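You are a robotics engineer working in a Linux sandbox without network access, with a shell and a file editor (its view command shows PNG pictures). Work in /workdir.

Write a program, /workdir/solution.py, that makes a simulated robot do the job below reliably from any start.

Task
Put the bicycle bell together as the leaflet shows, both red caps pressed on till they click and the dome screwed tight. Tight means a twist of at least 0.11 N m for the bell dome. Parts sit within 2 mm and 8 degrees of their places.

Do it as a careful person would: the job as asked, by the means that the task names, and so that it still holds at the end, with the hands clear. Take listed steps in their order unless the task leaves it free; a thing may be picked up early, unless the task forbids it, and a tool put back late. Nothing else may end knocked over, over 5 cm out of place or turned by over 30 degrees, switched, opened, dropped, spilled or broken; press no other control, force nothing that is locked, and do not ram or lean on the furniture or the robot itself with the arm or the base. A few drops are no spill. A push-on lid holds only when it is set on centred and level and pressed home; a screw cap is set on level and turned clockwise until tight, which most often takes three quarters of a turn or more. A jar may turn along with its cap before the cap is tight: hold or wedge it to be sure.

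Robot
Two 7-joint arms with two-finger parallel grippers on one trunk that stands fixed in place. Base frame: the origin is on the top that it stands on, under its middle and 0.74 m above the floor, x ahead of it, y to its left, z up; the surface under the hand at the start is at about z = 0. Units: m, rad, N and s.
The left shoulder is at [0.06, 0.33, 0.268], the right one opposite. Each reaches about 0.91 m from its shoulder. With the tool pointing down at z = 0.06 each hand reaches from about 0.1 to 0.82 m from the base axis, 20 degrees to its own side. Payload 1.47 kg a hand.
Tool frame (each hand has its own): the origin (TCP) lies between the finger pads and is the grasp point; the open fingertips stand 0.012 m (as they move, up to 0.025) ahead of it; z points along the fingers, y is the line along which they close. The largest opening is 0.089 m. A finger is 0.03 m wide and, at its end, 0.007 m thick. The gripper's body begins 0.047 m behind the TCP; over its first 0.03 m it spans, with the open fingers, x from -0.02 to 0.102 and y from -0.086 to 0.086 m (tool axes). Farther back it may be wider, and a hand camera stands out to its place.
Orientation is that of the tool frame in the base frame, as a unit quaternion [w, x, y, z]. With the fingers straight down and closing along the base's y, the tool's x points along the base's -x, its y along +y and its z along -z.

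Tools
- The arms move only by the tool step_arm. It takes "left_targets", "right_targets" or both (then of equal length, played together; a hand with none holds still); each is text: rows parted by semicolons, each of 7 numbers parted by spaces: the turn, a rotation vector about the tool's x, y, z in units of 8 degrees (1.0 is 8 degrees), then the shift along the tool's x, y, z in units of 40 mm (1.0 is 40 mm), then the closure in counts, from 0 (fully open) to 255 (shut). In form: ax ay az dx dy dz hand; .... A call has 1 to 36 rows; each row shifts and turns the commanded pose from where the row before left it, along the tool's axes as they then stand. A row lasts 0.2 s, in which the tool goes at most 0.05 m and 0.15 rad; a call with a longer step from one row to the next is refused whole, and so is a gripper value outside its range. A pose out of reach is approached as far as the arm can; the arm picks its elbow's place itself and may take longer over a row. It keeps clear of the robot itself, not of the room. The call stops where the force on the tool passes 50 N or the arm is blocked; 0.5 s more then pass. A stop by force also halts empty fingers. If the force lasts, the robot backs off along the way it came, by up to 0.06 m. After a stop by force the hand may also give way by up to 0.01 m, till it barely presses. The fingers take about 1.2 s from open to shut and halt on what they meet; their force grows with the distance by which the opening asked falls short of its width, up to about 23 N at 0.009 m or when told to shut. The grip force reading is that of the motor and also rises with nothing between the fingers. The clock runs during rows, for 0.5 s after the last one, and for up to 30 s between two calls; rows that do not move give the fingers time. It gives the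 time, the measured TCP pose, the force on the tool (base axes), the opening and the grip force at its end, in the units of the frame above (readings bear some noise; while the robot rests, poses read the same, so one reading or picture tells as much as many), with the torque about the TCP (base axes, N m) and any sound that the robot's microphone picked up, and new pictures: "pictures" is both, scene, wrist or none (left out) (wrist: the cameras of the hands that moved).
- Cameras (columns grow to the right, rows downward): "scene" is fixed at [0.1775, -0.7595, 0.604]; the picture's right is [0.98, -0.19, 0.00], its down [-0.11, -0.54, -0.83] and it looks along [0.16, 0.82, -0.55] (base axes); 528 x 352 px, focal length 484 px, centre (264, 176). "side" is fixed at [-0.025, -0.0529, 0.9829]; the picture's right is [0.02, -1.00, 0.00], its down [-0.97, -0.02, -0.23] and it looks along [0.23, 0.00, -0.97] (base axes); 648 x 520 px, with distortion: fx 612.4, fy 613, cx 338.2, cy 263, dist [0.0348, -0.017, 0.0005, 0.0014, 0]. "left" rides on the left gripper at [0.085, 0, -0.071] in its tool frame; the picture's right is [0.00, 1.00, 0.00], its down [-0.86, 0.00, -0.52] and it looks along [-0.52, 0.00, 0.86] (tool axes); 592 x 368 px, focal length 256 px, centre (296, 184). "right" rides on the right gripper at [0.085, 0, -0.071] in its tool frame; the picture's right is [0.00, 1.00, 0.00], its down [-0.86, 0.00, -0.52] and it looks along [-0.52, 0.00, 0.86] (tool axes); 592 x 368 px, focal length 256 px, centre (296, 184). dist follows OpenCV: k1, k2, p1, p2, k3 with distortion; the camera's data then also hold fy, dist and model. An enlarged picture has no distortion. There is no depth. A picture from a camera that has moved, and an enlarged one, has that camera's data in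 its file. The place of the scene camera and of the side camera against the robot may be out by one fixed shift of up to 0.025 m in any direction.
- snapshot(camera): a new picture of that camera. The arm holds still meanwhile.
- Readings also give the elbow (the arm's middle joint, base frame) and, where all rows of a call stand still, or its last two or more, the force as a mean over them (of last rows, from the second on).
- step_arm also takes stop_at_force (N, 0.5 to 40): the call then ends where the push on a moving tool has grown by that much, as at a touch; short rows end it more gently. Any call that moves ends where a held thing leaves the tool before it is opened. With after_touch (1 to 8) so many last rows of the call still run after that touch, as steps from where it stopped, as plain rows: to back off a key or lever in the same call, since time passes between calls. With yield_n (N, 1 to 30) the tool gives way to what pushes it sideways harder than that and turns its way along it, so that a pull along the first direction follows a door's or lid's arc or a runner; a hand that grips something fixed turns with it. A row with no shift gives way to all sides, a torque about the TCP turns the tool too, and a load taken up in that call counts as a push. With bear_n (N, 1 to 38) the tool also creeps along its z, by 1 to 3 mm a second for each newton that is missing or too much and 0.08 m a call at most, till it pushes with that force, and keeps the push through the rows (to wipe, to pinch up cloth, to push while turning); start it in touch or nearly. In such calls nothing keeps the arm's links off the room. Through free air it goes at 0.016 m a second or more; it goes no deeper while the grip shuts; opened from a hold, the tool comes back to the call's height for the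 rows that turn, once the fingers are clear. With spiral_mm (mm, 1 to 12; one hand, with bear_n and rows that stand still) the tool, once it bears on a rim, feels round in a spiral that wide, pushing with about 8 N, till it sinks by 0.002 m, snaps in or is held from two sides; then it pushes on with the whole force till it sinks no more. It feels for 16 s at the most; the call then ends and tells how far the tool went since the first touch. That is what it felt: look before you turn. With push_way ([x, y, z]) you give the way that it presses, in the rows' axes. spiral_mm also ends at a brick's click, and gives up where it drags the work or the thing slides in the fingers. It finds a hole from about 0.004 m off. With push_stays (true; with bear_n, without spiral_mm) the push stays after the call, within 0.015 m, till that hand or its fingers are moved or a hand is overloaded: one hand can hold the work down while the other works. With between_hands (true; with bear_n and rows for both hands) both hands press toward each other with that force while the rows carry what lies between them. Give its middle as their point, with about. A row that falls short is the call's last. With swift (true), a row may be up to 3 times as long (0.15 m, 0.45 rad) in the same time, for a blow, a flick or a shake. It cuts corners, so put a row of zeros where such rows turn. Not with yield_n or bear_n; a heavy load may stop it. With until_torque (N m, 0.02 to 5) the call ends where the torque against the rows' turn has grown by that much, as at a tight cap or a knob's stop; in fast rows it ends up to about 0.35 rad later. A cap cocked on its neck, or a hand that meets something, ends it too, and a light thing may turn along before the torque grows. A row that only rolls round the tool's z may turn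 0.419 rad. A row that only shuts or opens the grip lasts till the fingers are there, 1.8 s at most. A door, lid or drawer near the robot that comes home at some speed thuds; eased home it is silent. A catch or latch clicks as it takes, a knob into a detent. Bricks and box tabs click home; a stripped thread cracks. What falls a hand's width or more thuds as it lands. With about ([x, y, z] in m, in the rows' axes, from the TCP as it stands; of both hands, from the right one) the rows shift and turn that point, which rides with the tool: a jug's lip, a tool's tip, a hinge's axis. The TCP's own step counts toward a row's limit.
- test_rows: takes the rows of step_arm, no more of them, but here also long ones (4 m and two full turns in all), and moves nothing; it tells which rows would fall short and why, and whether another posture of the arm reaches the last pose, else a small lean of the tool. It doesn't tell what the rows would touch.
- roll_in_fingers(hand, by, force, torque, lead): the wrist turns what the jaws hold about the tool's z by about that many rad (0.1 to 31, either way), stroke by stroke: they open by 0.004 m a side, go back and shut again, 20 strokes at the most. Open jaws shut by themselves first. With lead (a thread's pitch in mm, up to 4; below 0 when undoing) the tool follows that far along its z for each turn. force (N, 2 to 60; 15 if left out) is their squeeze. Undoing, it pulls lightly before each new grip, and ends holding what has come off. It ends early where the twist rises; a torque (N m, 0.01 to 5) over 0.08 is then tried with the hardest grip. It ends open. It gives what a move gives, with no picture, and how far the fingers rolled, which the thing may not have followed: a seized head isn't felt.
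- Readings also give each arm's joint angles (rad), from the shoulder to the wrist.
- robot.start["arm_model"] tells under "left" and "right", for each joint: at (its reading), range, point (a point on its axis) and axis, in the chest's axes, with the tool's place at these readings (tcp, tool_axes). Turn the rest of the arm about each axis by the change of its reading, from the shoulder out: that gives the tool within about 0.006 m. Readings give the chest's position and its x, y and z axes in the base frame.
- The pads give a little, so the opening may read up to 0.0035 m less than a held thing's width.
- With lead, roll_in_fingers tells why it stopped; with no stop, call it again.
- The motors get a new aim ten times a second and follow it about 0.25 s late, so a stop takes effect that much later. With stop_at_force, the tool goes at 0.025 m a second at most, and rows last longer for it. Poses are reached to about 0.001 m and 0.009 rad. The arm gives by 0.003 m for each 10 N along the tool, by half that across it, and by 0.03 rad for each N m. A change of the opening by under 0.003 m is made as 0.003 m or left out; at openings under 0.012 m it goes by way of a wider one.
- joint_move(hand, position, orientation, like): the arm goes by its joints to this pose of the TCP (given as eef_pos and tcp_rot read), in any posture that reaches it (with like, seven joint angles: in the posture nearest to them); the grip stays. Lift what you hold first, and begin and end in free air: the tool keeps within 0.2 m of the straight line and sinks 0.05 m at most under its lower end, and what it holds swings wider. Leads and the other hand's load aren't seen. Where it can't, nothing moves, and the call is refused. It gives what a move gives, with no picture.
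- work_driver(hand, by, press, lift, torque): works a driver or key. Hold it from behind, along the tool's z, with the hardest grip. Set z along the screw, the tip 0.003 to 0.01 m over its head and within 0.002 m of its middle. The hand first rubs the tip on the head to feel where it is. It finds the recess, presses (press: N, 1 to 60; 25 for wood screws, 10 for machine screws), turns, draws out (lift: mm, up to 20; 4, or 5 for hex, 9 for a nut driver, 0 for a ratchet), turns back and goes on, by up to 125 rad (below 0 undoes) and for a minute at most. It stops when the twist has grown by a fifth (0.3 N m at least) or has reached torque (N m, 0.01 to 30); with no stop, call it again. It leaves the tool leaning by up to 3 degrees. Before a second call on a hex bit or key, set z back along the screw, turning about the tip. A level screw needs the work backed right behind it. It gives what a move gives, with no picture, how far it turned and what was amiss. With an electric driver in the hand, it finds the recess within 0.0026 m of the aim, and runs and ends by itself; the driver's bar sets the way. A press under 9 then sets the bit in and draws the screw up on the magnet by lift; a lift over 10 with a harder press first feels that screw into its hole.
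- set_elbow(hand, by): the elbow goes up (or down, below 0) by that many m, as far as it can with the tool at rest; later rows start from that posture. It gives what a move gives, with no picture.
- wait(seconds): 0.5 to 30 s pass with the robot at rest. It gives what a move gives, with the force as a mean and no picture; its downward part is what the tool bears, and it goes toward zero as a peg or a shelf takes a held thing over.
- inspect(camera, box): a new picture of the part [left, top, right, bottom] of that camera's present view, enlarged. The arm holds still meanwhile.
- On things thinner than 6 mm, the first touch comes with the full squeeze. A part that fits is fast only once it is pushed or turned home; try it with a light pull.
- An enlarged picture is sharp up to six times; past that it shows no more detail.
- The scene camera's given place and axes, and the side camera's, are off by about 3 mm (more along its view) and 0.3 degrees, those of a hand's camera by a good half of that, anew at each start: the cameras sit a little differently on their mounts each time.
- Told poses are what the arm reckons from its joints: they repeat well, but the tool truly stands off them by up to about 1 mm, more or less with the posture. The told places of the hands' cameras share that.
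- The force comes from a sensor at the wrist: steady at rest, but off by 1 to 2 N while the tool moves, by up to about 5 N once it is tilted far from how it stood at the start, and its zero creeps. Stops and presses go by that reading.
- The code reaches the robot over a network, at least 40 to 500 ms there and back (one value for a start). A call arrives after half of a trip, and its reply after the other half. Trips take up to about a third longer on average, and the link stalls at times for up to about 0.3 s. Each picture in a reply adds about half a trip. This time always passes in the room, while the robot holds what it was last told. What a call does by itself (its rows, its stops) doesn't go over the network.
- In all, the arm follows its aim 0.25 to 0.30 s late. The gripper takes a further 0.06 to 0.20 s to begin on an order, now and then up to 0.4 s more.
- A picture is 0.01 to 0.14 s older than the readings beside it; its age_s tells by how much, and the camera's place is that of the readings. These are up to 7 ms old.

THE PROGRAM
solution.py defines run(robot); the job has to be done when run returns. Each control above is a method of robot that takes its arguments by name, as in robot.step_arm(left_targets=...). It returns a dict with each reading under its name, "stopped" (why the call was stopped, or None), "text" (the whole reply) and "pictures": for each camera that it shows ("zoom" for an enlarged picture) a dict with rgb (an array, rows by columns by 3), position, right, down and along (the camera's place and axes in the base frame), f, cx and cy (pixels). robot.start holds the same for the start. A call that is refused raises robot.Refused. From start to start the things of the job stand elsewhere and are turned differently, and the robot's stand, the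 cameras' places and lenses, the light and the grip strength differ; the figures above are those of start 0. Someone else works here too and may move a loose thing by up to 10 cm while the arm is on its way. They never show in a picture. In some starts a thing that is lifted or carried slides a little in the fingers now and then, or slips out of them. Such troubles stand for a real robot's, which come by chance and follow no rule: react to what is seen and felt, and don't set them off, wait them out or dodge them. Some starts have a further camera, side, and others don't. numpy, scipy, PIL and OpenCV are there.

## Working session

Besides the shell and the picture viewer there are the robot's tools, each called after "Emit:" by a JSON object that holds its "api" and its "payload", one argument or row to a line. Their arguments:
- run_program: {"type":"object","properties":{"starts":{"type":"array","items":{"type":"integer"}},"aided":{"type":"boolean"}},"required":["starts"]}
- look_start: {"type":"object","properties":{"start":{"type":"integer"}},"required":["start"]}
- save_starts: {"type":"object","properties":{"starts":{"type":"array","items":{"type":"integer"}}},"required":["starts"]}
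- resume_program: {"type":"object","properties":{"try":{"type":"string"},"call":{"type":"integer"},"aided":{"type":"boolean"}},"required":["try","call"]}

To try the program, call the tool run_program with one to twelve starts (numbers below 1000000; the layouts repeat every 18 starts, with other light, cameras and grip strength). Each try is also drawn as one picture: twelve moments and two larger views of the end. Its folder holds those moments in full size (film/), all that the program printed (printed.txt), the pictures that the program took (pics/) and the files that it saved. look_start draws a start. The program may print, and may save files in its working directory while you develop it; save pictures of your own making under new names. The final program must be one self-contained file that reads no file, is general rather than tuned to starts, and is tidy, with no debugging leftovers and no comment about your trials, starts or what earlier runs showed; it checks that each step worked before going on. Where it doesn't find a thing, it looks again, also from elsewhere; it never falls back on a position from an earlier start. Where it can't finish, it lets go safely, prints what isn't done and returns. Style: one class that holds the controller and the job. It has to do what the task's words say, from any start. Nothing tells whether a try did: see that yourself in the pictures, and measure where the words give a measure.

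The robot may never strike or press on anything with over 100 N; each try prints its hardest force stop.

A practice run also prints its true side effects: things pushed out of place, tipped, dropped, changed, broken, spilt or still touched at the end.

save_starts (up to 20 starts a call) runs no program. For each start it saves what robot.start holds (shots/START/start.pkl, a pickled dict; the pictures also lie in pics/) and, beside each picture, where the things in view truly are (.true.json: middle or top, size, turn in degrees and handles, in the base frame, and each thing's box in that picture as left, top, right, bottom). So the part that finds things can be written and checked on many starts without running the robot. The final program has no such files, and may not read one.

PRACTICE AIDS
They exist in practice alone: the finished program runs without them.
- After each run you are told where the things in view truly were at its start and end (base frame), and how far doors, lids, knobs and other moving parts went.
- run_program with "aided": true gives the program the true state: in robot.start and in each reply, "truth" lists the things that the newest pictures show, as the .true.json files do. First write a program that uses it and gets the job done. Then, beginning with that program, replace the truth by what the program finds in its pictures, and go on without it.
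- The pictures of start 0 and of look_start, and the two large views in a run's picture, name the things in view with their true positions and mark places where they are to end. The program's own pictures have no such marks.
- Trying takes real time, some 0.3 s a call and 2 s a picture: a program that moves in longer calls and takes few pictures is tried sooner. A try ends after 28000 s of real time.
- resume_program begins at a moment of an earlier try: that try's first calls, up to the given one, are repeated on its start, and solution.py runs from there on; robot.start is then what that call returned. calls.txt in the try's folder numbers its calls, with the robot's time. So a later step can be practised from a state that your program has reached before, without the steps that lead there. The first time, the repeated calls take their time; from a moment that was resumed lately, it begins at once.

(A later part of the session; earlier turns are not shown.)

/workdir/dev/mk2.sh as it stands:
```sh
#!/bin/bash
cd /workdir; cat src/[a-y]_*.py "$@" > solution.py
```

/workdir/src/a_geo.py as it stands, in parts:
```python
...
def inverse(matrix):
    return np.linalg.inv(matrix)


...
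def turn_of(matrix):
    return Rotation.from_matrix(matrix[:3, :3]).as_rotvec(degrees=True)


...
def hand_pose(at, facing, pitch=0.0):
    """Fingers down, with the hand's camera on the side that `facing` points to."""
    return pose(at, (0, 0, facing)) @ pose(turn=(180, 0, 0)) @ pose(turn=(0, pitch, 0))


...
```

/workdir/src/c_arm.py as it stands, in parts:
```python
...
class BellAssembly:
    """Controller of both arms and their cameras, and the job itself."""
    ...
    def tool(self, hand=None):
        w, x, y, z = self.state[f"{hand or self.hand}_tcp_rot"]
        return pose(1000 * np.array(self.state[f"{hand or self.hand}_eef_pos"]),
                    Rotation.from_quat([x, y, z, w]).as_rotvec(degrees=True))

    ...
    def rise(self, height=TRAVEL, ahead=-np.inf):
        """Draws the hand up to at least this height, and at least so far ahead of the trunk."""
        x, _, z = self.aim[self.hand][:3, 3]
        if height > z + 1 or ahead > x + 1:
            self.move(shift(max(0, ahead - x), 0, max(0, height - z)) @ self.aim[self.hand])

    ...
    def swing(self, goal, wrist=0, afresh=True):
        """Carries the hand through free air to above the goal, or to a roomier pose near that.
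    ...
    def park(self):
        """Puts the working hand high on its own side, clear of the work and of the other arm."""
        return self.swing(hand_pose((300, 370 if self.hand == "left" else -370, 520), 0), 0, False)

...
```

```bash
cd /workdir/runs; cut -c1-260 020_start2/trace.txt | grep -v "fit \|sight " | sed -n 110,330p
```

```text
196 move l [ 289.5 -186.9   81.3] -42 err [-0.2 -0.   0.2] F [-0.7 -0.  -0.1] Tz 0.00 w 21.5  
197 move l [ 290.2 -186.7   65. ] -42 err [ 0.3 -0.1 -0.1] F [-0.6 -0.2  0.1] Tz 0.01 w 21.5  
199 move l [ 290.2 -186.7   45. ] -42 err [0.3 0.1 0.2] F [-0.8 -0.3 -0.1] Tz 0.00 w 21.5  
201 move l [ 290.2 -186.7   45. ] -42 err [0.  0.1 0.3] F [-0.7 -0.5 -0. ] Tz 0.01 w 13.7  
203 move l [ 290.2 -186.7   65. ] -42 err [-0.1  0.1 -0.1] F [-0.8 -0.1 -0.1] Tz -0.01 w 13.7  
205 move l [ 237.5 -140.1  145. ] -42 err [-0.6  0.1  0.1] F [-0.6 -0.5  0.2] Tz 0.00 w 13.7  
== place ring [  -6.76   -0.01   19.96 -127.36  127.     -0.61]
206 move l [ 237.5 -140.1  190. ] -42 err [-0.1  0.2 -0.5] F [-0.7 -0.3  0.2] Tz 0.00 w 13.7  
208 swing l [235.  -12.9 205.6] -90 err [-0.4  0.3  0.3] F [-0.7  0.5  0.1] Tz 0.00 w 13.7 [ 63 -15   0 137   0  58 -27]  
209 move l [235.  -12.9 205.6] -90 err [ 0.1  0.3 -0.2] F [-0.5  0.5 -0.2] Tz 0.00 w 13.7  
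212 move l [235.2 -82.9 139.6] -90 err [ 0.4 -0.1  0.6] F [-0.5  0.2  0.2] Tz 0.01 w 13.7  
214 move l [235.2 -82.3 118.9] -90 err [-0.1 -0.4  0.7] F [-0.4  0.3  0.1] Tz 0.01 w 13.7  
217 move l [235.2 -82.3 108.4] -90 err [ 0.2 -0.4  0.6] F [-0.7  0.5 -0. ] Tz 0.00 w 13.7  
218 move l [235.2 -82.3 108.4] -90 err [ 0.2 -0.4  0.7] F [-0.6  0.6  0.4] Tz 0.00 w 21.5  
220 move l [235.2 -82.3 137.4] -90 err [ 0.7 -0.6  0.8] F [-0.3  0.6  0.2] Tz 0.00 w 21.5  
SEATED ring [ 0.38 -0.49 -0.53] [0.3 0.  0. ] 0.91
== pick cap
   plans 291 1.7s [(0.1, 'l', 0, 0, 24, 0), (0.2, 'l', 0, 0, 0, 0), (0.3, 'l', 0, 0, 72, 0)]
223 move l [235.2 -82.3 140. ] -90 err [ 0.5 -0.4  0.8] F [-0.7  0.3  0.2] Tz 0.00 w 21.5  
224 move l [235.2 -82.3 190. ] -90 err [0.5 0.2 0.2] F [-0.6  0.1  0.2] Tz 0.00 w 21.5  
226 swing l [ 206.2 -116.6  190. ] -66 err [ 0.1  0.  -0.1] F [-0.6  0.1  0.3] Tz 0.00 w 21.5 [ 64   2   8 121   0  57   6]  
227 move l [ 206.2 -116.6  145. ] -66 err [ 0.4 -0.2 -0.2] F [-0.6 -0.1  0.2] Tz 0.00 w 17.5  
229 move l [ 234.6 -180.6   81.8] -66 err [0.3 0.1 0.3] F [-0.4 -0.3  0.1] Tz 0.00 w 17.5  
231 move l [ 236.4 -178.5   66.8] -66 err [-0.7 -0.4  0. ] F [-0.6 -0.1 -0.1] Tz 0.00 w 17.5  
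233 move l [ 236.4 -178.5   46.8] -66 err [-0.2  0.   0.2] F [-0.2  0.   0.3] Tz 0.00 w 17.5  
234 move l [ 236.4 -178.5   46.8] -66 err [-0.3  0.   0.4] F [-0.2  0.   0.3] Tz 0.00 w 9.7  
236 move l [ 236.4 -178.5   66.8] -66 err [-0.2  0.3 -0.2] F [-0.4  0.2  0.2] Tz 0.00 w 9.7  
238 move l [ 206.2 -116.6  145. ] -66 err [-0.3 -0.3  0.1] F [-0.6 -0.1  0.3] Tz 0.00 w 9.7  
== place cap [   7.24   -0.01   19.43 -127.54  127.      0.38]
239 move l [ 206.2 -116.6  190. ] -66 err [-0.6 -0.4 -0.8] F [-0.5 -0.3  0.5] Tz -0.01 w 9.7  
241 swing l [295.3  -7.7 210.6] -90 err [-0.1 -0.5 -0.2] F [-0.5 -0.   0.3] Tz -0.01 w 9.7 [ 58 -10  -3 130  -1  60 -34]  
242 move l [295.3  -7.7 210.6] -90 err [ 0.4 -0.2 -0.1] F [-0.4  0.1  0.2] Tz 0.00 w 9.7  
245 move l [235.5 -38.  141.6] -90 err [-0.1  0.6 -0.3] F [-0.3  0.1  0.3] Tz 0.01 w 9.7  
247 move l [235.3 -38.  122.9] -90 err [-0.2  0.   0.5] F [-0.4  0.3  0.6] Tz 0.01 w 9.7  
250 move l [235.3 -38.  115.4] -90 err [-0.2  0.  -0.8] F [-0.8  0.3 -0.1] Tz 0.00 w 9.7  
252 move l [235.3 -37.9 113.9] -90 err [-0.1 -0.1 -1.9] F [-1.8  0.1 -2.6] Tz 0.00 w 9.7  
253 move l [235.3 -37.6 112.4] -90 err [-0.  -0.3 -2.8] F [-2.7  0.4 -4.6] Tz 0.00 w 9.7  
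255 move l [235.  -37.2 110.9] -90 err [ 0.3 -0.2 -3.2] F [-2.  -0.7 -4.6] Tz 0.02 w 9.7   heard: snap
257 move l [235.4 -37.9 115.9] -90 err [-0.3  0.2 -0.8] F [-0.7 -0.4  0.4] Tz 0.00 w 9.7  
258 move l [235.4 -37.9 115.9] -90 err [-0.3  0.2 -0.7] F [-0.7 -0.1  0.4] Tz 0.00 w 17.9  
259 move l [235.4 -37.9 141.9] -90 err [-0.   0.2 -0.7] F [-0.5  0.2  0.3] Tz -0.01 w 17.9  
SEATED cap [ 0.18 -0.24  0.31] [-0.3  0.4  0. ] 0.93
== pick cap
   plans 218 2.9s [(1.5, 'l', 0, 0, 96, 0), (1.6, 'l', 0, 0, 120, 0), (1.7, 'l', 0, 0, 72, 0)]
264 move l [235.4 -37.9 190. ] -90 err [-0.3 -0.1 -1.2] F [-0.4 -0.   0.2] Tz 0.00 w 17.9  
266 swing l [ 210.9 -182.   190. ] 6 err [-0.4  0.4 -0.2] F [-0.2 -0.4  0.2] Tz 0.00 w 17.9 [ 71  14   3 105  -1  60  80]  
268 move l [ 210.9 -182.   145. ] 6 err [-0.1  0.3 -0.4] F [ 0.1 -0.8  0.2] Tz 0.02 w 17.9  
270 move l [ 246.9 -238.6   82. ] 6 err [0.2 0.2 0.1] F [-0.1 -0.5  0.6] Tz 0.00 w 17.9  
271 move l [ 248.7 -235.8   67.2] 6 err [ 0.   0.5 -0.1] F [-0.1 -0.5  0.3] Tz 0.00 w 17.9  
273 move l [ 248.7 -235.8   47.2] 6 err [-0.2 -0.   0.1] F [-0.  -0.6  0.3] Tz 0.01 w 17.9  
275 move l [ 248.7 -235.8   47.2] 6 err [-0.2 -0.   0.3] F [ 0.1 -0.7  0.2] Tz 0.00 w 10.1  
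277 move l [ 248.7 -235.8   67.2] 6 err [-0.3  0.3 -0.4] F [ 0.2 -0.6  0.3] Tz -0.01 w 10.1  
279 move l [ 210.9 -182.   145. ] 6 err [-0.4 -0.7  0.6] F [-0.  -0.5  0.3] Tz 0.00 w 10.1  
== place cap [  -6.61   -0.02   19.8   126.8  -127.14    0.56]
280 move l [ 210.9 -182.   190. ] 6 err [-0.1 -0.2  0.6] F [-0.5 -0.5 -0. ] Tz 0.00 w 10.1  
283 swing l [235.3 -12.8 211.3] -90 err [-0.7  0.4  0.2] F [-0.6  0.3  0.2] Tz 0.00 w 10.1 [ 62 -16   1 136   0  59 -27]  
284 move l [235.3 -12.8 211.3] -90 err [-0.4  0.3  0.2] F [-0.6  0.3  0.4] Tz -0.01 w 10.1  
287 move l [235.1 -82.8 142.3] -90 err [0.3 0.2 0.3] F [-0.5  0.1  0.2] Tz 0.00 w 10.1  
289 move l [235.2 -83.  123.6] -90 err [-0.   0.1  0.6] F [-0.3  0.3  0.4] Tz 0.01 w 10.1  
292 move l [235.2 -83.  116.1] -90 err [ 0.3 -0.3 -0.1] F [-0.5  0.3 -0.9] Tz 0.00 w 10.1  
293 move l [235.3 -82.9 114.6] -90 err [ 0.5 -0.3 -1.3] F [-0.2  0.2 -2.2] Tz 0.00 w 10.1  
295 move l [235.3 -82.9 113.1] -90 err [ 0.6 -0.4 -2.7] F [-0.8  0.3 -4. ] Tz 0.00 w 10.1  
297 move l [235.2 -82.8 111.6] -90 err [ 0.6 -0.3 -3. ] F [-2.2 -0.3 -6.5] Tz 0.00 w 10.1   heard: snap
298 move l [235.  -83.2 116.6] -90 err [ 0.2 -0.1 -0.1] F [-1.6 -0.4  0.7] Tz -0.01 w 10.1  
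300 move l [235.  -83.2 116.6] -90 err [ 0.2 -0.1 -0.1] F [-0.5  0.   0.3] Tz 0.00 w 17.9  
301 move l [235.  -83.2 142.6] -90 err [ 0.1 -0.5 -0.7] F [-0.5  0.   0.3] Tz 0.00 w 17.9  
SEATED cap [ 0.51  0.46 -0.74] [ 0.2  0.1 -0. ] 0.93
== pick dome
   plans 688 3.3s [(1.9, 'l', 0, 0, 288, 0), (2.0, 'r', -150, -150, 72, 0), (2.1, 'l', 0, 0, 288, 0)]
306 move l [235.  -83.2 190. ] -90 err [ 0.1 -0.5 -0.6] F [-0.8  0.3  0.4] Tz 0.00 w 17.9  
309 swing l [119.5 -68.5 190. ] 151 err [ 0.  -0.1  0.4] F [0.3 0.3 0.2] Tz 0.00 w 17.9 [  85  -11   -3  136    0   54 -128]  
310 move l [119.5 -68.5 145. ] 151 err [-0.2  0.5  0.2] F [0.4 0.7 0.3] Tz 0.00 w 62.0  
313 move l [  63.5 -108.7   56.8] 151 err [-0.2  0.5  0. ] F [0.1 0.4 0.3] Tz 0.00 w 67.5  
314 move l [  66.6 -106.2   58.4] 151 err [ 0.1 -0.1 -0.6] F [0.4 0.3 0.1] Tz 0.00 w 67.5  
317 move l [  66.6 -106.2   26.4] 151 err [-0.4 -0.2 -0.5] F [0.1 0.4 0.3] Tz 0.00 w 67.5  
319 move l [  66.6 -106.2   26.4] 151 err [-0.4 -0.2 -0.6] F [ 0.2  0.6 -0.2] Tz 0.01 w 56.6  
321 move l [  66.6 -106.2   46.4] 151 err [ 0.   0.1 -0.7] F [0.5 0.4 0.5] Tz -0.01 w 56.6  
323 move l [119.5 -68.5 145. ] 151 err [-0.3  0.5 -0.3] F [0.3 0.3 0.2] Tz 0.00 w 56.6  
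== place dome [ -1.23   0.04  27.49 -65.39 165.94  -1.02]
324 move l [170.  -68.5 190. ] 151 err [-0.1  1.  -0.1] F [-0.1  0.2  0.5] Tz 0.00 w 56.6  
326 swing l [286.4 -13.6 204.2] -137 err [-0.5 -0.1 -0.2] F [-0.3  0.4  0.5] Tz 0.00 w 56.6 [ 62 -10  -6 132   1  58 -82]  
327 move l [286.4 -13.6 204.2] -137 err [-0.1  0.2  0.2] F [-0.3  0.4  0.5] Tz 0.00 w 56.6  
330 move l [235.  -61.2 155.2] -137 err [ 0.1  0.4 -0.2] F [-0.3  0.3  0.3] Tz 0.00 w 56.6  
332 move l [234.5 -61.3 136.8] -137 err [-0.1  0.5  0.2] F [-0.   0.1  0.6] Tz 0.00 w 56.6  
338 move l [234.5 -61.3 109.3] -137 err [ 0.3 -0.  -1.1] F [-0.2  0.4 -0. ] Tz 0.01 w 56.2 [ 65   2   0 136   3  41 -74] FAIL  stopped in row 29 (left hand): touch
341 move l [234.3 -61.  110.4] 133 err [0.5 1.1 1.1] F [4.1 4.  0.1] Tz 0.03 w 56.2  
343 move l [234.3 -61.  110.4] 133 err [0.5 1.1 1.1] F [0.5 0.3 0.3] Tz 0.01 w 65.9  
346 move l [234.5 -61.3 106.5] -137 err [ 0.3 -0.1 -0.4] F [-0.6  0.4  0.3] Tz 0.00 w 65.9  
348 move l [234.5 -61.3 106.5] -137 err [ 0.3  0.4 -0.5] F [-0.4  0.6  0. ] Tz 0.00 w 56.2  
352 move l [234.5 -61.3 106.5] 133 err [ 1.8  1.2 -0.2] F [ 5.4  3.  -2.5] Tz 0.02 w 56.2  
354 move l [234.5 -61.3 106.5] 133 err [ 1.7  1.2 -0.2] F [0.6 0.4 0.1] Tz 0.00 w 65.1  
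357 move l [234.5 -61.3 106.3] -137 err [ 0.7 -0.3 -0.1] F [-0.1  0.4  0.3] Tz -0.01 w 65.1  
359 move l [234.5 -61.3 106.3] -137 err [ 0.8  0.3 -0.1] F [-0.3  0.6  0. ] Tz 0.00 w 56.2  
363 move l [234.5 -61.3 106.3] 133 err [2.  1.2 0. ] F [4.2 2.2 0. ] Tz 0.02 w 56.2  
365 move l [234.5 -61.3 106.3] 133 err [2.  1.2 0. ] F [0.4 0.3 0.3] Tz 0.00 w 65.5  
368 move l [234.5 -61.3 106.1] -137 err [ 0.2  0.1 -0.7] F [-0.5  0.5  0. ] Tz 0.00 w 65.5  
370 move l [234.5 -61.3 106.1] -137 err [ 0.1  0.4 -0.8] F [-0.3  0.5 -0.1] Tz -0.01 w 56.2  
374 move l [234.5 -61.3 106.1] 133 err [ 1.7  1.2 -0.6] F [ 5.5  2.4 -2.6] Tz 0.02 w 56.2  
376 move l [234.5 -61.3 106.1] 133 err [ 1.7  1.2 -0.6] F [0.3 0.3 0.4] Tz 0.00 w 66.3  
379 move l [234.5 -61.3 105.9] -137 err [ 0.7 -0.4 -0.6] F [-0.4 -0.1  0.1] Tz 0.00 w 66.3  
380 move l [234.5 -61.3 105.9] -137 err [ 0.6  0.3 -0.5] F [-0.5  0.7  0.1] Tz -0.01 w 56.6  
384 move l [234.5 -61.3 105.9] 133 err [ 2.   1.4 -0.3] F [ 7.1  3.9 -4.5] Tz 0.02 w 56.6  
386 move l [234.5 -61.3 105.9] 133 err [ 2.   1.4 -0.3] F [0.4 0.3 0. ] Tz -0.01 w 66.3  
389 move l [234.5 -61.3 105.7] -137 err [ 0.3 -0.1 -1.1] F [-0.3  0.3  0.4] Tz 0.00 w 66.3  
391 move l [234.5 -61.3 105.7] -137 err [ 0.2  0.3 -1. ] F [-0.4  0.6 -0.1] Tz 0.00 w 56.6  
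396 move l [234.5 -61.3 105.7] 133 err [ 1.8  1.3 -0.7] F [ 2.5  3.3 -0.3] Tz 0.02 w 56.6  
397 move l [234.5 -61.3 105.7] 133 err [-0.1 -0.4 -0.8] F [0.4 0.6 0.2] Tz 0.00 w 66.3  
400 move l [234.5 -61.3 105.5] -137 err [ 0.2 -0.3 -1.2] F [-0.2  0.4 -0.2] Tz 0.00 w 66.3  
402 move l [234.5 -61.3 105.5] -137 err [ 0.4  0.2 -1.3] F [-0.8  0.7 -0.2] Tz 0.00 w 56.6  
406 move l [234.5 -61.3 105.5] 133 err [ 1.8  1.1 -0.9] F [ 5.6  2.1 -2.7] Tz 0.01 w 56.6  
407 move l [234.5 -61.3 105.5] 133 err [ 1.8  1.1 -0.8] F [0.2 0.1 0. ] Tz -0.01 w 66.3  
410 move l [234.5 -61.3 105.3] -137 err [ 0.5 -0.1 -1.2] F [-0.2  0.4  0. ] Tz 0.00 w 66.3  
412 move l [234.5 -61.3 105.3] -137 err [ 0.5  0.3 -1.3] F [-0.2  0.4  0.1] Tz -0.02 w 56.6  
416 move l [234.5 -61.3 105.3] 133 err [ 1.5  1.3 -1. ] F [ 5.6  2.8 -2.9] Tz 0.02 w 56.6  
418 move l [234.5 -61.3 105.3] 133 err [ 1.5  1.3 -1. ] F [0.4 0.3 0. ] Tz 0.00 w 66.3  
421 move l [234.5 -61.3 105.1] -137 err [ 0.4 -0.5 -1.4] F [-0.2  0.4  0.3] Tz 0.00 w 66.3  
423 move l [234.5 -61.3 105.1] -137 err [ 0.3  0.2 -1.4] F [-0.6  0.3  0.1] Tz -0.01 w 56.6  
427 move l [234.5 -61.3 105.1] 133 err [ 1.7  1.2 -1.1] F [4.2 2.2 0.1] Tz 0.00 w 56.6  
428 move l [234.5 -61.3 105.1] 133 err [ 0.1 -0.4 -1.8] F [0.1 0.1 0.1] Tz 0.00 w 66.3  
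431 move l [234.5 -61.3 104.9] -137 err [ 0.1 -0.3 -1.8] F [-0.3  0.2  0.3] Tz -0.01 w 66.3  
433 move l [234.5 -61.3 104.9] -137 err [ 0.3  0.3 -1.7] F [-0.6  0.4  0.2] Tz -0.01 w 56.6  
437 move l [234.5 -61.3 104.9] 133 err [ 2.   1.3 -1.2] F [ 5.9  3.3 -2.9] Tz 0.03 w 56.6  
439 move l [234.5 -61.3 104.9] 133 err [ 2.   1.3 -1.2] F [0.4 0.1 0.1] Tz -0.01 w 66.3  
442 move l [234.5 -61.3 104.7] -137 err [ 0.1  0.1 -1.6] F [-0.3  0.4  0.1] Tz -0.01 w 66.3  
444 move l [234.5 -61.3 104.7] -137 err [ 0.   0.2 -1.7] F [-0.3  0.5 -0.3] Tz -0.01 w 56.6  
448 move l [234.5 -61.3 104.7] 133 err [ 1.5  1.4 -1.6] F [ 3.7  3.4 -2. ] Tz 0.02 w 56.2  
450 move l [234.5 -61.3 104.7] 133 err [ 1.6  1.5 -1.6] F [0.1 0.1 0.2] Tz 0.00 w 66.3  
453 move l [234.5 -61.3 104.5] -137 err [ 0.2  0.  -2.4] F [-0.4  0.1  0.3] Tz 0.00 w 66.3  
455 move l [234.5 -61.3 104.5] -137 err [ 0.3  0.3 -2.4] F [-0.5  0.5  0. ] Tz -0.01 w 56.2  
459 move l [234.5 -61.3 104.5] 133 err [ 2.   1.3 -2.1] F [ 7.2  4.6 -4.1] Tz 0.00 w 56.2  
461 move l [234.5 -61.3 104.5] 133 err [ 2.   1.3 -2.1] F [0.3 0.7 0.1] Tz 0.00 w 65.9  
464 move l [234.5 -61.3 104.3] -137 err [ 0.7 -0.1 -2. ] F [-0.5  0.2  0.3] Tz 0.01 w 65.9  
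466 move l [234.5 -61.3 104.3] -137 err [ 0.6  0.1 -2. ] F [-0.5  0.4  0.2] Tz 0.00 w 56.2  
470 move l [234.5 -61.3 104.3] 133 err [ 2.   1.4 -1.9] F [ 5.3  3.4 -1.3] Tz 0.01 w 56.2  
472 move l [234.5 -61.3 104.3] 133 err [ 2.   1.4 -1.8] F [ 0.   0.1 -0.1] Tz -0.01 w 65.9  
475 move l [234.5 -61.3 104.1] -137 err [ 0.   0.  -2.7] F [-0.1  0.4  0. ] Tz 0.00 w 65.9  
477 move l [234.5 -61.3 104.1] -137 err [ 0.3  0.1 -2.6] F [-0.2  0.6 -0.4] Tz -0.02 w 56.2  
482 move l [234.5 -61.3 104.1] 133 err [ 1.9  1.4 -2.5] F [ 6.9  3.9 -4.2] Tz 0.02 w 56.2  
483 move l [234.5 -61.3 104.1] 133 err [ 1.9  1.4 -2.5] F [0.1 0.1 0.2] Tz -0.01 w 65.9  
486 move l [234.5 -61.3 103.9] -137 err [ 0.2  0.1 -3.4] F [-0.4  0.3  0. ] Tz -0.01 w 65.9  
488 move l [234.5 -61.3 103.9] -137 err [ 0.3  0.3 -3. ] F [-0.4  0.7  0. ] Tz -0.02 w 56.2  
493 move l [234.5 -61.3 103.9] 133 err [ 1.6  1.5 -2.7] F [ 4.1  4.1 -2. ] Tz 0.03 w 56.2  
495 move l [234.5 -61.3 103.9] 133 err [ 1.6  1.5 -2.7] F [0.3 0.6 0.2] Tz 0.00 w 65.9  
498 move l [234.5 -61.3 103.7] -137 err [ 0.3  0.1 -3.4] F [-0.2  0.1  0.4] Tz 0.00 w 65.9  
500 move l [234.5 -61.3 103.7] -137 err [ 0.1  0.3 -3.3] F [-2.2  2.2 -0.8] Tz -0.02 w 56.2  
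504 move l [234.5 -61.3 103.7] 133 err [ 1.5  1.  -3.1] F [ 3.4  3.8 -1.4] Tz 0.02 w 56.2  
506 move l [234.5 -61.3 103.7] 133 err [ 1.4  1.  -3.1] F [0.2 0.6 0.1] Tz 0.00 w 65.9  
509 move l [234.5 -61.3 103.5] -137 err [ 0.3  0.2 -3.3] F [-0.4  0.3  0.2] Tz 0.00 w 65.9  
510 move l [234.5 -61.3 103.5] -137 err [ 0.3  0.5 -3.3] F [-0.4  0.6  0. ] Tz 0.00 w 56.2  
513 move l [234.5 -61.3 103.5] 133 err [ 1.4  0.2 -2.9] F [0.4 0.4 0.1] Tz -0.07 w 56.2 [  32    3   34  136   -3   41 -113] FAIL  stopped in row 7 (left hand): the torque grew by the amount asked; the commanded pose is now the measured one
514 move l [233.7 -60.1 106.4] 179 err [0.  0.  0.1] F [-0.2  0.4  0.2] Tz 0.00 w 65.9  
516 move l [234.5 -61.3 103.5] -137 err [0.5 0.6 0. ] F [-0.4  0.2  0.2] Tz -0.01 w 65.9  
518 move l [234.5 -61.3 103.5] -137 err [ 0.3  0.2 -0.3] F [-0.3  0.5  0.2] Tz 0.05 w 56.2  
519 move l [234.5 -61.3 103.5] 133 err [ 0.4 -0.2 -0.2] F [0.7 0.5 0. ] Tz -0.15 w 56.2 [ 33   4  33 136  -3  41 -78] FAIL  stopped in row 3 (left hand): the torque grew by the amount asked; the commanded pose is now the measured one
520 move l [234.1 -61.1 103.7] -146 err [ 0.1 -0.1 -0. ] F [-0.3  0.6  0.4] Tz 0.00 w 65.1  
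521 move l [234.5 -61.3 103.5] -137 err [ 0.3  0.4 -0.1] F [-0.3  0.2  0. ] Tz 0.01 w 65.1  
523 move l [234.5 -61.3 103.5] -137 err [ 0.3  0.2 -0.3] F [-0.3  0.3 -0.1] Tz 0.00 w 57.3  
524 move l [234.5 -61.3 103.5] 133 err [ 0.2 -0.3 -0.3] F [0.1 0.8 0.3] Tz -0.13 w 57.3 [ 33   4  33 136  -3  41 -70] FAIL  stopped in row 2 (left hand): the torque grew by the amount asked; the commanded pose is now the measured one
525 move l [234.2 -61.3 103.8] -138 err [ 0.  -0.   0.1] F [-0.5 -0.   0.5] Tz 0.00 w 65.9  
526 move l [234.5 -61.3 103.5] -137 err [ 0.3  0.2 -0.2] F [-0.6  0.3  0.4] Tz 0.00 w 65.9  
528 move l [234.5 -61.3 103.5] -137 err [ 0.3  0.2 -0.3] F [-0.5  0.5  0.1] Tz 0.00 w 57.3  
529 move l [234.5 -61.3 103.5] 133 err [ 0.2 -0.3 -0.3] F [ 0.5  0.9 -0.2] Tz -0.15 w 57.3 [ 33   4  33 136  -3  41 -69] FAIL  stopped in row 2 (left hand): the torque grew by the amount asked; the commanded pose is now the measured one
530 move l [234.2 -61.3 103.8] -137 err [0. 0. 0.] F [-0.7  0.3 -0. ] Tz 0.00 w 65.9  
531 move l [234.5 -61.3 103.5] -137 err [ 0.3  0.2 -0.3] F [-0.7  0.4  0.1] Tz 0.00 w 65.9  
533 move l [234.5 -61.3 103.5] -137 err [ 0.3  0.2 -0.4] F [-0.7  0.6 -0.2] Tz 0.00 w 57.3  
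534 move l [234.5 -61.3 103.5] 133 err [ 0.2 -0.3 -0.4] F [0.6 0.5 0. ] Tz -0.15 w 57.3 [ 33   4  33 136  -3  41 -69] FAIL  stopped in row 2 (left hand): the torque grew by the amount asked; the commanded pose is now the measured one
536 move l [234.2 -61.3 103.9] -138 err [ 0.  -0.   0.1] F [-0.3  0.3  0.3] Tz 0.00 w 65.9  
536 move l [234.5 -61.3 103.5] -137 err [ 0.3  0.2 -0.3] F [-0.3  0.3  0.4] Tz -0.01 w 65.9  
538 move l [234.5 -61.3 103.5] -137 err [ 0.3  0.2 -0.4] F [-0.2  0.4  0.2] Tz 0.00 w 57.3  
539 move l [234.5 -61.3 103.5] 133 err [ 0.2 -0.3 -0.4] F [0.9 0.7 0. ] Tz -0.15 w 57.3 [ 33   4  33 136  -3  41 -70] FAIL  stopped in row 2 (left hand): the torque grew by the amount asked; the commanded pose is now the measured one
540 move l [234.2 -61.3 103.9] -138 err [ 0.  -0.   0.1] F [-0.4  0.6  0.5] Tz 0.00 w 65.9  
541 move l [234.5 -61.3 103.5] -137 err [ 0.3  0.2 -0.3] F [-0.2  0.5  0.3] Tz 0.01 w 65.9  
543 move l [234.5 -61.3 103.5] -137 err [ 0.3  0.2 -0.4] F [-0.3  0.6  0.1] Tz 0.00 w 57.3  
544 move l [234.5 -61.3 103.5] 133 err [ 0.2 -0.3 -0.4] F [0.5 0.8 0.3] Tz -0.16 w 57.3 [ 33   4  33 136  -3  41 -69] FAIL  stopped in row 2 (left hand): the torque grew by the amount asked; the commanded pose is now the measured one
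545 move l [234.2 -61.3 103.9] -138 err [ 0. -0.  0.] F [-0.5  0.2  0.6] Tz 0.00 w 65.9  
546 move l [234.5 -61.3 103.5] -137 err [ 0.3  0.2 -0.4] F [-0.5  0.7  0.3] Tz 0.01 w 65.9  
548 move l [234.5 -61.3 103.5] -137 err [ 0.3  0.2 -0.5] F [-0.3  0.8  0.1] Tz 0.01 w 57.3  
549 move l [234.5 -61.3 103.5] 133 err [ 0.2 -0.3 -0.5] F [ 0.3  0.7 -0.1] Tz -0.19 w 57.3 [ 33   4  33 136  -3  41 -69] FAIL  stopped in row 2 (left hand): the torque grew by the amount asked; the commanded pose is now the measured one
550 move l [234.2 -61.3 104. ] -137 err [ 0.  -0.   0.1] F [-0.5  0.2  0.1] Tz 0.00 w 65.9  
551 move l [234.5 -61.3 103.5] -137 err [ 0.3  0.2 -0.5] F [-0.4  0.2  0.1] Tz 0.00 w 65.9  
553 move l [234.5 -61.3 103.5] -137 err [ 0.1  0.3 -0.2] F [-0.9  1.4 -2.5] Tz 0.01 w 57.3  
554 move l [234.5 -61.3 103.5] 133 err [ 0.3 -0.1 -0.2] F [ 0.4  0.9 -0.7] Tz -0.16 w 57.3 [ 33   4  33 136  -3  41 -69] FAIL  stopped in row 2 (left hand): the torque grew by the amount asked; the commanded pose is now the measured one
555 move l [234.3 -61.1 103.7] -137 err [ 0.  -0.   0.1] F [-0.6  0.3 -0.1] Tz 0.00 w 65.9  
556 move l [234.5 -61.3 103.5] -137 err [ 0.1  0.2 -0.1] F [-0.6  0.2  0.2] Tz 0.00 w 65.9  
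558 move l [234.5 -61.3 103.5] -137 err [ 0.1  0.2 -0.2] F [-0.6  0.5  0. ] Tz 0.00 w 56.9  
559 move l [234.5 -61.3 103.5] 133 err [ 0.3 -0.1 -0.2] F [ 0.6  0.5 -0.2] Tz -0.17 w 56.9 [ 33   4  33 136  -3  41 -69] FAIL  stopped in row 2 (left hand): the torque grew by the amount asked; the commanded pose is now the measured one
560 move l [234.3 -61.1 103.7] -138 err [ 0.1 -0.1 -0. ] F [-0.3  0.3  0.3] Tz 0.00 w 65.9  
561 move l [234.5 -61.3 103.5] -137 err [ 0.1  0.3 -0.1] F [-0.1  0.4  0. ] Tz 0.00 w 65.9  
563 move l [234.5 -61.3 103.5] -137 err [ 0.1  0.2 -0.2] F [-0.2  0.5 -0.3] Tz 0.01 w 56.9  
Traceback (most recent call last):
  File "solution.py", line 1099, in run
    Dbg(robot).run()
    ~~~~~~~~~~~~~~^^
  File "solution.py", line 1042, in run
    self.place(name, seat, wrist)
    ~~~~~~~~~~^^^^^^^^^^^^^^^^^^^
  File "solution.py", line 1096, in place
    P('== place', name, vec(self.held[1])); return super().place(name, *a)
                                                   ~~~~~~~~~~~~~^^^^^^^^^^
  File "solution.py", line 1018, in place
    self.screw_dome(place)
    ~~~~~~~~~~~~~~~^^^^^^^
  File "solution.py", line 986, in screw_dome
    raise Hitch("the dome does not get tight")
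<run_path>.Hitch: the dome does not get tight
```

```bash
cd /workdir/runs; cut -c1-230 020_start0/trace.txt | tail -60;  echo; cut -c1-230 020_start4/trace.txt | tail -50
```

```text
288 move r [234.6 -36.9 116.4] 90 err [ 0.6  1.5 -1.7] F [-2.4 -0.2  0.3] Tz 0.00 w 10.1  
289 move r [234.6 -36.9 116.4] 90 err [ 1.1  1.6 -1.9] F [ 0.2  0.4 -0. ] Tz 0.01 w 18.0  
290 move r [234.6 -36.9 142.4] 90 err [ 1.   1.5 -2.4] F [ 0.4  0.1 -0.1] Tz 0.01 w 18.0  
   sight cap v[63] at [236.24 -44.07  96.08] yaw -0.1 tilt 0.2 q 0.93 d [ 1.58 -0.25 -0.27 -0.03  0.17  0.  ]
SEATED cap [ 1.58 -0.25 -0.27] [-0.   0.2  0. ] 0.93
== pick cap
   plans 168 1.4s [(4.8, 'r', 150, 0, 288, -15), (5.0, 'r', 150, 0, 216, 0), (5.0, 'r', 150, 0, 312, -15)]
293 move r [234.6 -36.9 190. ] 90 err [-0.1  0.9 -2.4] F [ 0.2  0.1 -0.2] Tz 0.01 w 18.0  
296 swing r [ 100.6 -181.8  190. ] 18 err [ 0.2  0.1 -0.1] F [ 0.2 -0.1 -0.2] Tz 0.03 w 18.0 [150 -58 -53 150 151 -74 -76]  
297 move r [ 100.6 -181.8  145. ] 18 err [ 0.1  0.2 -0.2] F [ 0.2 -0.5 -0.7] Tz 0.03 w 18.0  
300 move r [ 146.6 -229.9   82.2] 18 err [-0.3 -0.   0.1] F [ 0.3 -0.  -0.2] Tz 0.02 w 18.0  
   cross_sight cap v[64, 65] at [ 148.96 -226.35   26.79] yaw -0.0 tilt 0.1 q 0.95 d [ 2.01  3.41  1.46  0.05 -0.04 -0.  ]
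301 move r [ 148.6 -226.4   67.6] 18 err [-1.  -0.1 -0. ] F [ 0.1 -0.6 -0.3] Tz 0.05 w 18.0  
303 move r [ 148.6 -226.4   47.6] 18 err [-0.5 -0.1 -0.2] F [ 0.  -0.3 -0.2] Tz 0.04 w 18.0  
305 move r [ 148.6 -226.4   47.6] 18 err [-0.5  0.1 -0.1] F [ 0.3 -0.4 -0.4] Tz 0.04 w 10.1  
307 move r [ 148.6 -226.4   67.6] 18 err [ 0.1  0.4 -0. ] F [ 0.5 -0.3 -0.1] Tz 0.02 w 10.1  
   fit cap v[66] at [ 150.16 -226.13   46.99] yaw -71.9 tilt 0.4 q 0.92 d [0.12 0.75 0.02 0.07 0.29 0.  ]
310 move r [ 100.6 -181.8  145. ] 18 err [-0.4  0.   0.1] F [ 0.7 -0.  -0.7] Tz 0.03 w 10.1  
== place cap [   7.      0.     19.85 -119.06 -118.96   15.53]
311 move r [ 170.  -181.8  190. ] 18 err [ 0.4  0.  -0.4] F [-0.2 -0.4 -0.1] Tz 0.04 w 10.1  
313 move r [ 250.  -181.8  270. ] 18 err [-0.3  0.1 -0.5] F [ 0.1 -0.4 -0.2] Tz 0.03 w 10.1  
   refused right [ 234. -144.  270.] 90 0
   refused right [ 284. -144.  290.] 90 0
   refused right [ 334. -144.  300.] 90 0
   refused right [ 284. -144.  330.] 90 0
   refused right [ 384. -144.  320.] 90 0
   refused right [ 434. -144.  370.] 90 0
   refused right [ 300. -370.  520.] 0 0
   refused right [ 350. -370.  540.] 0 0
   refused right [ 400. -370.  550.] 0 0
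   refused right [ 350. -370.  580.] 0 0
   refused right [ 450. -370.  570.] 0 0
   refused right [ 300. -370.  520.] 0 0
   refused right [ 350. -370.  540.] 0 0
   refused right [ 400. -370.  550.] 0 0
   refused right [ 350. -370.  580.] 0 0
   refused right [ 450. -370.  570.] 0 0
   refused right [ 234. -144.  270.] 90 -150
   refused right [ 284. -144.  290.] 90 -150
   refused right [ 334. -144.  300.] 90 -150
   refused right [ 384. -144.  320.] 90 -150
   refused right [ 300. -370.  520.] 0 0
   refused right [ 350. -370.  540.] 0 0
   refused right [ 400. -370.  550.] 0 0
   refused right [ 350. -370.  580.] 0 0
   refused right [ 450. -370.  570.] 0 0
Traceback (most recent call last):
  File "solution.py", line 1099, in run
    Dbg(robot).run()
    ~~~~~~~~~~~~~~^^
  File "solution.py", line 1042, in run
    self.place(name, seat, wrist)
    ~~~~~~~~~~^^^^^^^^^^^^^^^^^^^
  File "solution.py", line 1096, in place
    P('== place', name, vec(self.held[1])); return super().place(name, *a)
                                                   ~~~~~~~~~~~~~^^^^^^^^^^
  File "solution.py", line 1008, in place
    raise Hitch(f"the hand cannot bring the {name} to the bell")
<run_path>.Hitch: the hand cannot bring the cap to the bell


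185 move r [ 111.8 -178.2  145. ] -42 err [ 0.4  1.  -0.3] F [0.2 0.2 0.2] Tz 0.01 w 21.6  
187 move r [ 162.  -223.5   82.2] -42 err [ 0.3  0.8 -0.3] F [0.5 0.2 0.6] Tz 0.02 w 21.6  
   cross_sight ring v[49, 50] at [ 161.75 -221.96   24.52] yaw -0.0 tilt 0.1 q 0.95 d [ 0.09  1.51 -0.24  0.02 -0.    0.  ]
189 move r [ 162.  -222.2   65.9] -42 err [ 0.2  0.5 -0.2] F [0.5 0.1 0. ] Tz 0.02 w 21.6  
191 move r [ 162.  -222.2   45.9] -42 err [ 0.7  0.3 -0.5] F [ 0.6 -0.3  0.3] Tz 0.00 w 21.6  
192 move r [ 162.  -222.2   45.9] -42 err [ 0.8  0.5 -0.2] F [ 0.5 -0.1  0.2] Tz 0.01 w 14.1  
194 move r [ 162.  -222.2   65.9] -42 err [ 0.5  0.3 -0. ] F [ 0.4 -0.   0.5] Tz 0.01 w 14.1  
   fit ring v[51] at [ 161.07 -222.27   44.39] yaw 48.0 tilt 0.1 q 0.91 d [-0.57  0.25  0.28 -0.05  0.1   0.  ]
196 move r [ 111.8 -178.2  145. ] -42 err [ 0.2  0.6 -0.3] F [0.5 0.2 0.7] Tz 0.02 w 14.1  
== place ring [  -6.81    0.04   20.54 -119.18  119.41  -15.54]
198 move r [ 170.  -178.2  190. ] -42 err [ 0.4  0.5 -0.3] F [0.7 0.3 0.7] Tz 0.01 w 14.1  
199 move r [ 250.  -178.2  270. ] -42 err [ 0.7  0.4 -0. ] F [0.5 0.2 0.5] Tz 0.02 w 14.1  
   refused right [235.  -9. 270.] -90 -150
   refused right [ 300. -370.  520.] 0 0
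   refused right [ 350. -370.  540.] 0 0
   refused right [ 400. -370.  550.] 0 0
   refused right [ 350. -370.  580.] 0 0
   refused right [ 450. -370.  570.] 0 0
   refused right [295. -48. 270.] -90 0
   refused right [345. -48. 290.] -90 0
   refused right [395. -48. 300.] -90 0
   refused right [345. -48. 330.] -90 0
   refused right [445. -48. 320.] -90 0
   refused right [495. -48. 370.] -90 0
   refused right [ 300. -370.  520.] 0 0
   refused right [ 350. -370.  540.] 0 0
   refused right [ 400. -370.  550.] 0 0
   refused right [ 350. -370.  580.] 0 0
   refused right [ 450. -370.  570.] 0 0
   refused right [235.  -9. 204.] -90 150
   refused right [235.  -9. 270.] -90 150
   refused right [ 300. -370.  520.] 0 0
   refused right [ 350. -370.  540.] 0 0
   refused right [ 400. -370.  550.] 0 0
   refused right [ 350. -370.  580.] 0 0
   refused right [ 450. -370.  570.] 0 0
Traceback (most recent call last):
  File "solution.py", line 1099, in run
    Dbg(robot).run()
    ~~~~~~~~~~~~~~^^
  File "solution.py", line 1042, in run
    self.place(name, seat, wrist)
    ~~~~~~~~~~^^^^^^^^^^^^^^^^^^^
  File "solution.py", line 1096, in place
    P('== place', name, vec(self.held[1])); return super().place(name, *a)
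                                                   ~~~~~~~~~~~~~^^^^^^^^^^
  File "solution.py", line 1008, in place
    raise Hitch(f"the hand cannot bring the {name} to the bell")
<run_path>.Hitch: the hand cannot bring the ring to the bell
```

```bash
cd /workdir/runs; cut -c1-200 020_start0/trace.txt | grep -n "" | sed -n '/== place cap/,/SEATED cap/p' | head -40; sed -n 225,245p 020_start0/calls.txt | cut -c1-400
```

```text
205:== place cap [  -6.87   -0.     20.06 -127.17 -127.13    0.31]
206:256 move r [ 170. -146.  190.] -30 err [ 0.6  0.1 -0.1] F [-0.1 -0.3  0.1] Tz 0.01 w 10.1  
207:258 move r [ 250. -146.  270.] -30 err [0.  0.8 0.1] F [ 0.1 -0.3  0.3] Tz 0.01 w 10.1  
208:   refused right [ 235. -107.  270.] 90 0
209:   refused right [ 285. -107.  290.] 90 0
210:   refused right [ 335. -107.  300.] 90 0
211:   refused right [ 285. -107.  330.] 90 0
212:   refused right [ 385. -107.  320.] 90 0
213:   refused right [ 435. -107.  370.] 90 0
214:   refused right [ 300. -370.  520.] 0 0
215:   refused right [ 350. -370.  540.] 0 0
216:   refused right [ 400. -370.  550.] 0 0
217:   refused right [ 350. -370.  580.] 0 0
218:   refused right [ 450. -370.  570.] 0 0
219:263 swing r [174.8 -67.2 270. ] 90 err [ 0.  -0.1 -0.4] F [ 0.5 -0.3 -0.3] Tz 0.01 w 10.1 [ 158  -34  -64  120  149  -78 -165]  
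220:265 move r [174.8 -67.2 211.7] 90 err [-0.5  0.2 -0.1] F [ 0.2  0.1 -0.3] Tz 0.01 w 10.1  
221:267 move r [234.7 -37.  142.7] 90 err [ 0.  -0.3  0.4] F [ 0.3  0.3 -0.1] Tz 0.02 w 10.1  
222:   fit cap v[61] at [234.36 -44.24 122.6 ] yaw 0.5 tilt 0.4 q 0.90 d [-0.   -0.02 -0.02 -0.1   0.07 -0.  ]
223:   cross_sight stand v[59, 60] at [234.64 -59.32  72.35] yaw -0.1 tilt 0.1 q 0.66 d [-0.17  0.16 -0.36 -0.01  0.1  -0.27]
224:   sight rotor v[59] at [234.44 -59.11  91.76] yaw 0.6 tilt 0.9 q 0.87 d [-0.26  0.11 -0.09 -0.09  0.91 24.63]
225:270 move r [234.3 -36.7 123.4] 90 err [-0.2  0.  -0.3] F [ 0.2  0.3 -0.3] Tz 0.01 w 10.1  
226:272 move r [234.3 -36.7 115.9] 90 err [-0.5 -0.2 -0.6] F [ 1.  -0.1 -1.6] Tz 0.01 w 10.1  
227:   fit cap v[62] at [233.85 -43.88  97.15] yaw 0.5 tilt 0.4 q 0.85 d [-0.    0.3   0.31 -0.11  0.02  0.  ]
228:274 move r [234.3 -36.5 114.4] 90 err [ 0.3  0.9 -1.7] F [-0.7  0.3 -2.1] Tz 0.00 w 10.1  
229:276 move r [233.5 -36.6 112.9] 90 err [ 0.5  1.7 -3. ] F [-2.1  0.3 -3.4] Tz 0.00 w 10.1  
230:278 move r [232.8 -36.9 111.4] 90 err [ 0.6  1.6 -4.3] F [-1.1  0.8 -5.2] Tz 0.02 w 10.1  
231:280 move r [232.6 -37.1 109.9] 90 err [ 1.2  1.7 -5. ] F [-0.6  0.5 -7.4] Tz 0.01 w 10.1  
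232:281 move r [232.4 -37.2 108.4] 90 err [ 1.5  1.9 -5.7] F [-1.3  0.3 -9.7] Tz 0.01 w 10.1  
233:283 move r [232.3 -37.4 106.9] 90 err [ 1.7  1.9 -6.8] F [  0.2   0.3 -12.2] Tz 0.01 w 10.1  
234:285 move r [232.2 -37.4 105.4] 90 err [ 1.6  1.9 -7.1] F [ -0.7   0.5 -13. ] Tz 0.01 w 10.1   heard: snap
235:288 move r [234.6 -36.9 116.4] 90 err [ 0.6  1.5 -1.7] F [-2.4 -0.2  0.3] Tz 0.00 w 10.1  
236:289 move r [234.6 -36.9 116.4] 90 err [ 1.1  1.6 -1.9] F [ 0.2  0.4 -0. ] Tz 0.01 w 18.0  
237:290 move r [234.6 -36.9 142.4] 90 err [ 1.   1.5 -2.4] F [ 0.4  0.1 -0.1] Tz 0.01 w 18.0  
238:   sight cap v[63] at [236.24 -44.07  96.08] yaw -0.1 tilt 0.2 q 0.93 d [ 1.58 -0.25 -0.27 -0.03  0.17  0.  ]
239:SEATED cap [ 1.58 -0.25 -0.27] [-0.   0.2  0. ] 0.93
253:== place cap [   7.      0.     19.85 -119.06 -118.96   15.53]
254:311 move r [ 170.  -181.8  190. ] 18 err [ 0.4  0.  -0.4] F [-0.2 -0.4 -0.1] Tz 0.04 w 10.1  
255:313 move r [ 250.  -181.8  270. ] 18 err [-0.3  0.1 -0.5] F [ 0.1 -0.4 -0.2] Tz 0.03 w 10.1  
256:   refused right [ 234. -144.  270.] 90 0
257:   refused right [ 284. -144.  290.] 90 0
```

View /workdir/runs/020_start0/film.png

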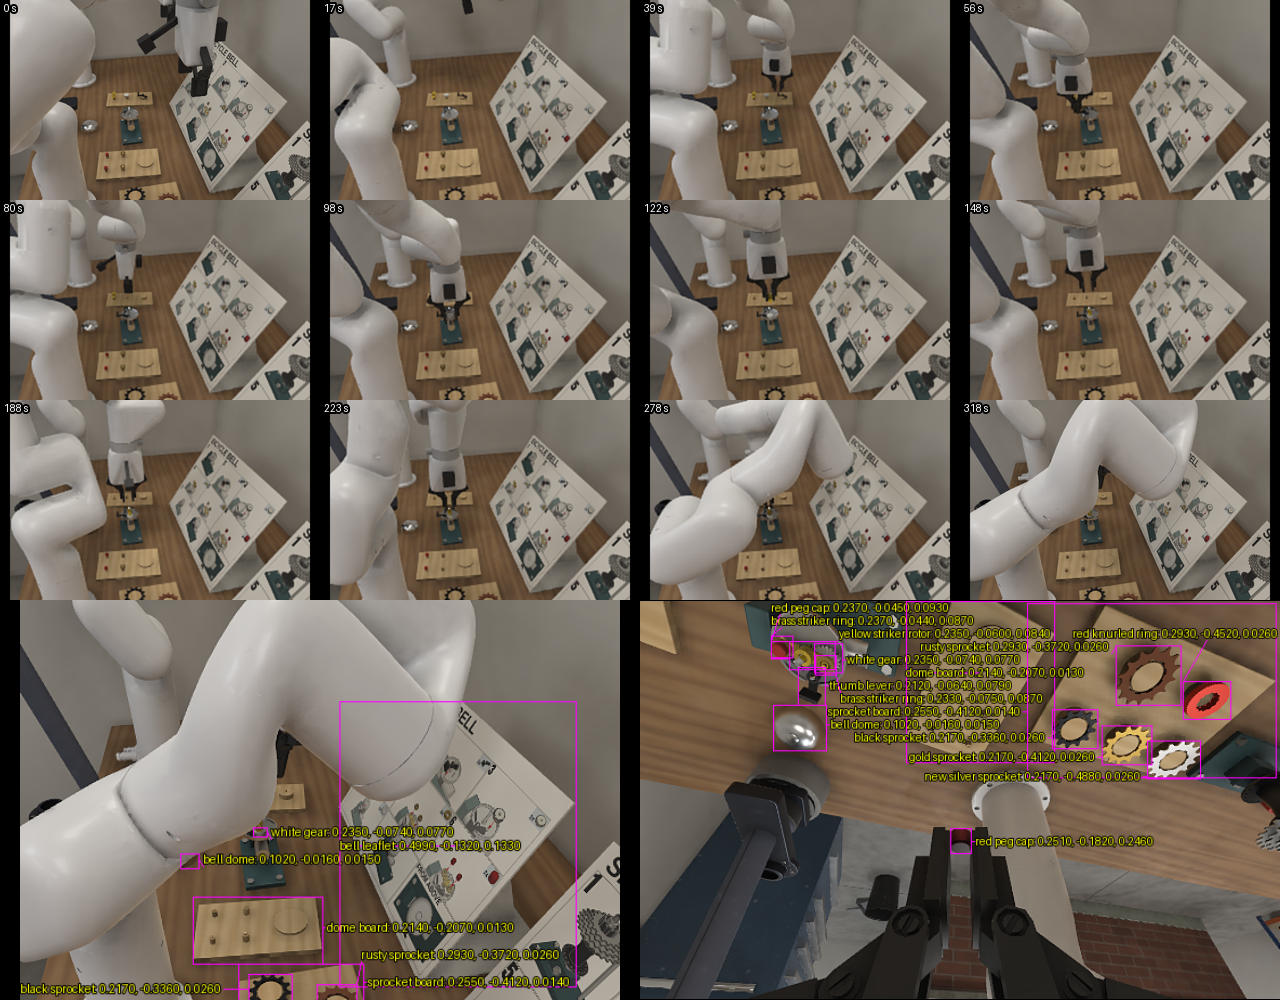

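```bash
cd /workdir; cat > dev/x_rows.py <<'E'

np.set_printoptions(precision=2, suppress=True, linewidth=200)
def run(robot):
    b = BellAssembly(robot)
    b.rise(400); b.park(); b.swing(hand_pose((300, 100, 250), 0))
    def rows(rs, n=1):
        t0 = b.tool()
        for _ in range(n):
            b.state = robot.step_arm(left_targets="; ".join(" ".join(f"{v:.5f}" for v in r) + " 0" for r in rs))
        d = inverse(t0) @ b.tool()
        return np.r_[d[:3, 3], turn_of(d)]
    for ax in (2, 0):
        for s in (0.02, 0.05, 0.1, 0.15, 0.2, 0.3, 0.5):
            r = [0] * 6; r[3 + ax] = s / 40
            a = rows([r] * 36); r[3 + ax] *= -1
            print('axis', ax, s, 'want', 36 * s, a, rows([r] * 36))
    for s in (0.02, 0.1, 0.3):
        print('roll', s, 'want', 12 * s * 4, rows([[0, 0, 0.9, 0, 0, s / 40]] * 6 + [[0, 0, -0.9, 0, 0, s / 40]] * 6, 4))
    for s in (0.1, 0.25, 0.5, 0.75):
        print('calls', s, 'want', 2 * s * 8, rows([[0, 0, 0, s / 80, 0, s / 40]] * 2 + [[0] * 6] * 2, 8))
        print('calls', s, 'want', -2 * s * 8, rows([[0, 0, 0, -s / 80, 0, -s / 40]] * 2, 8))
E
dev/mk2.sh dev/x_rows.py
```

```text
(no output)
```

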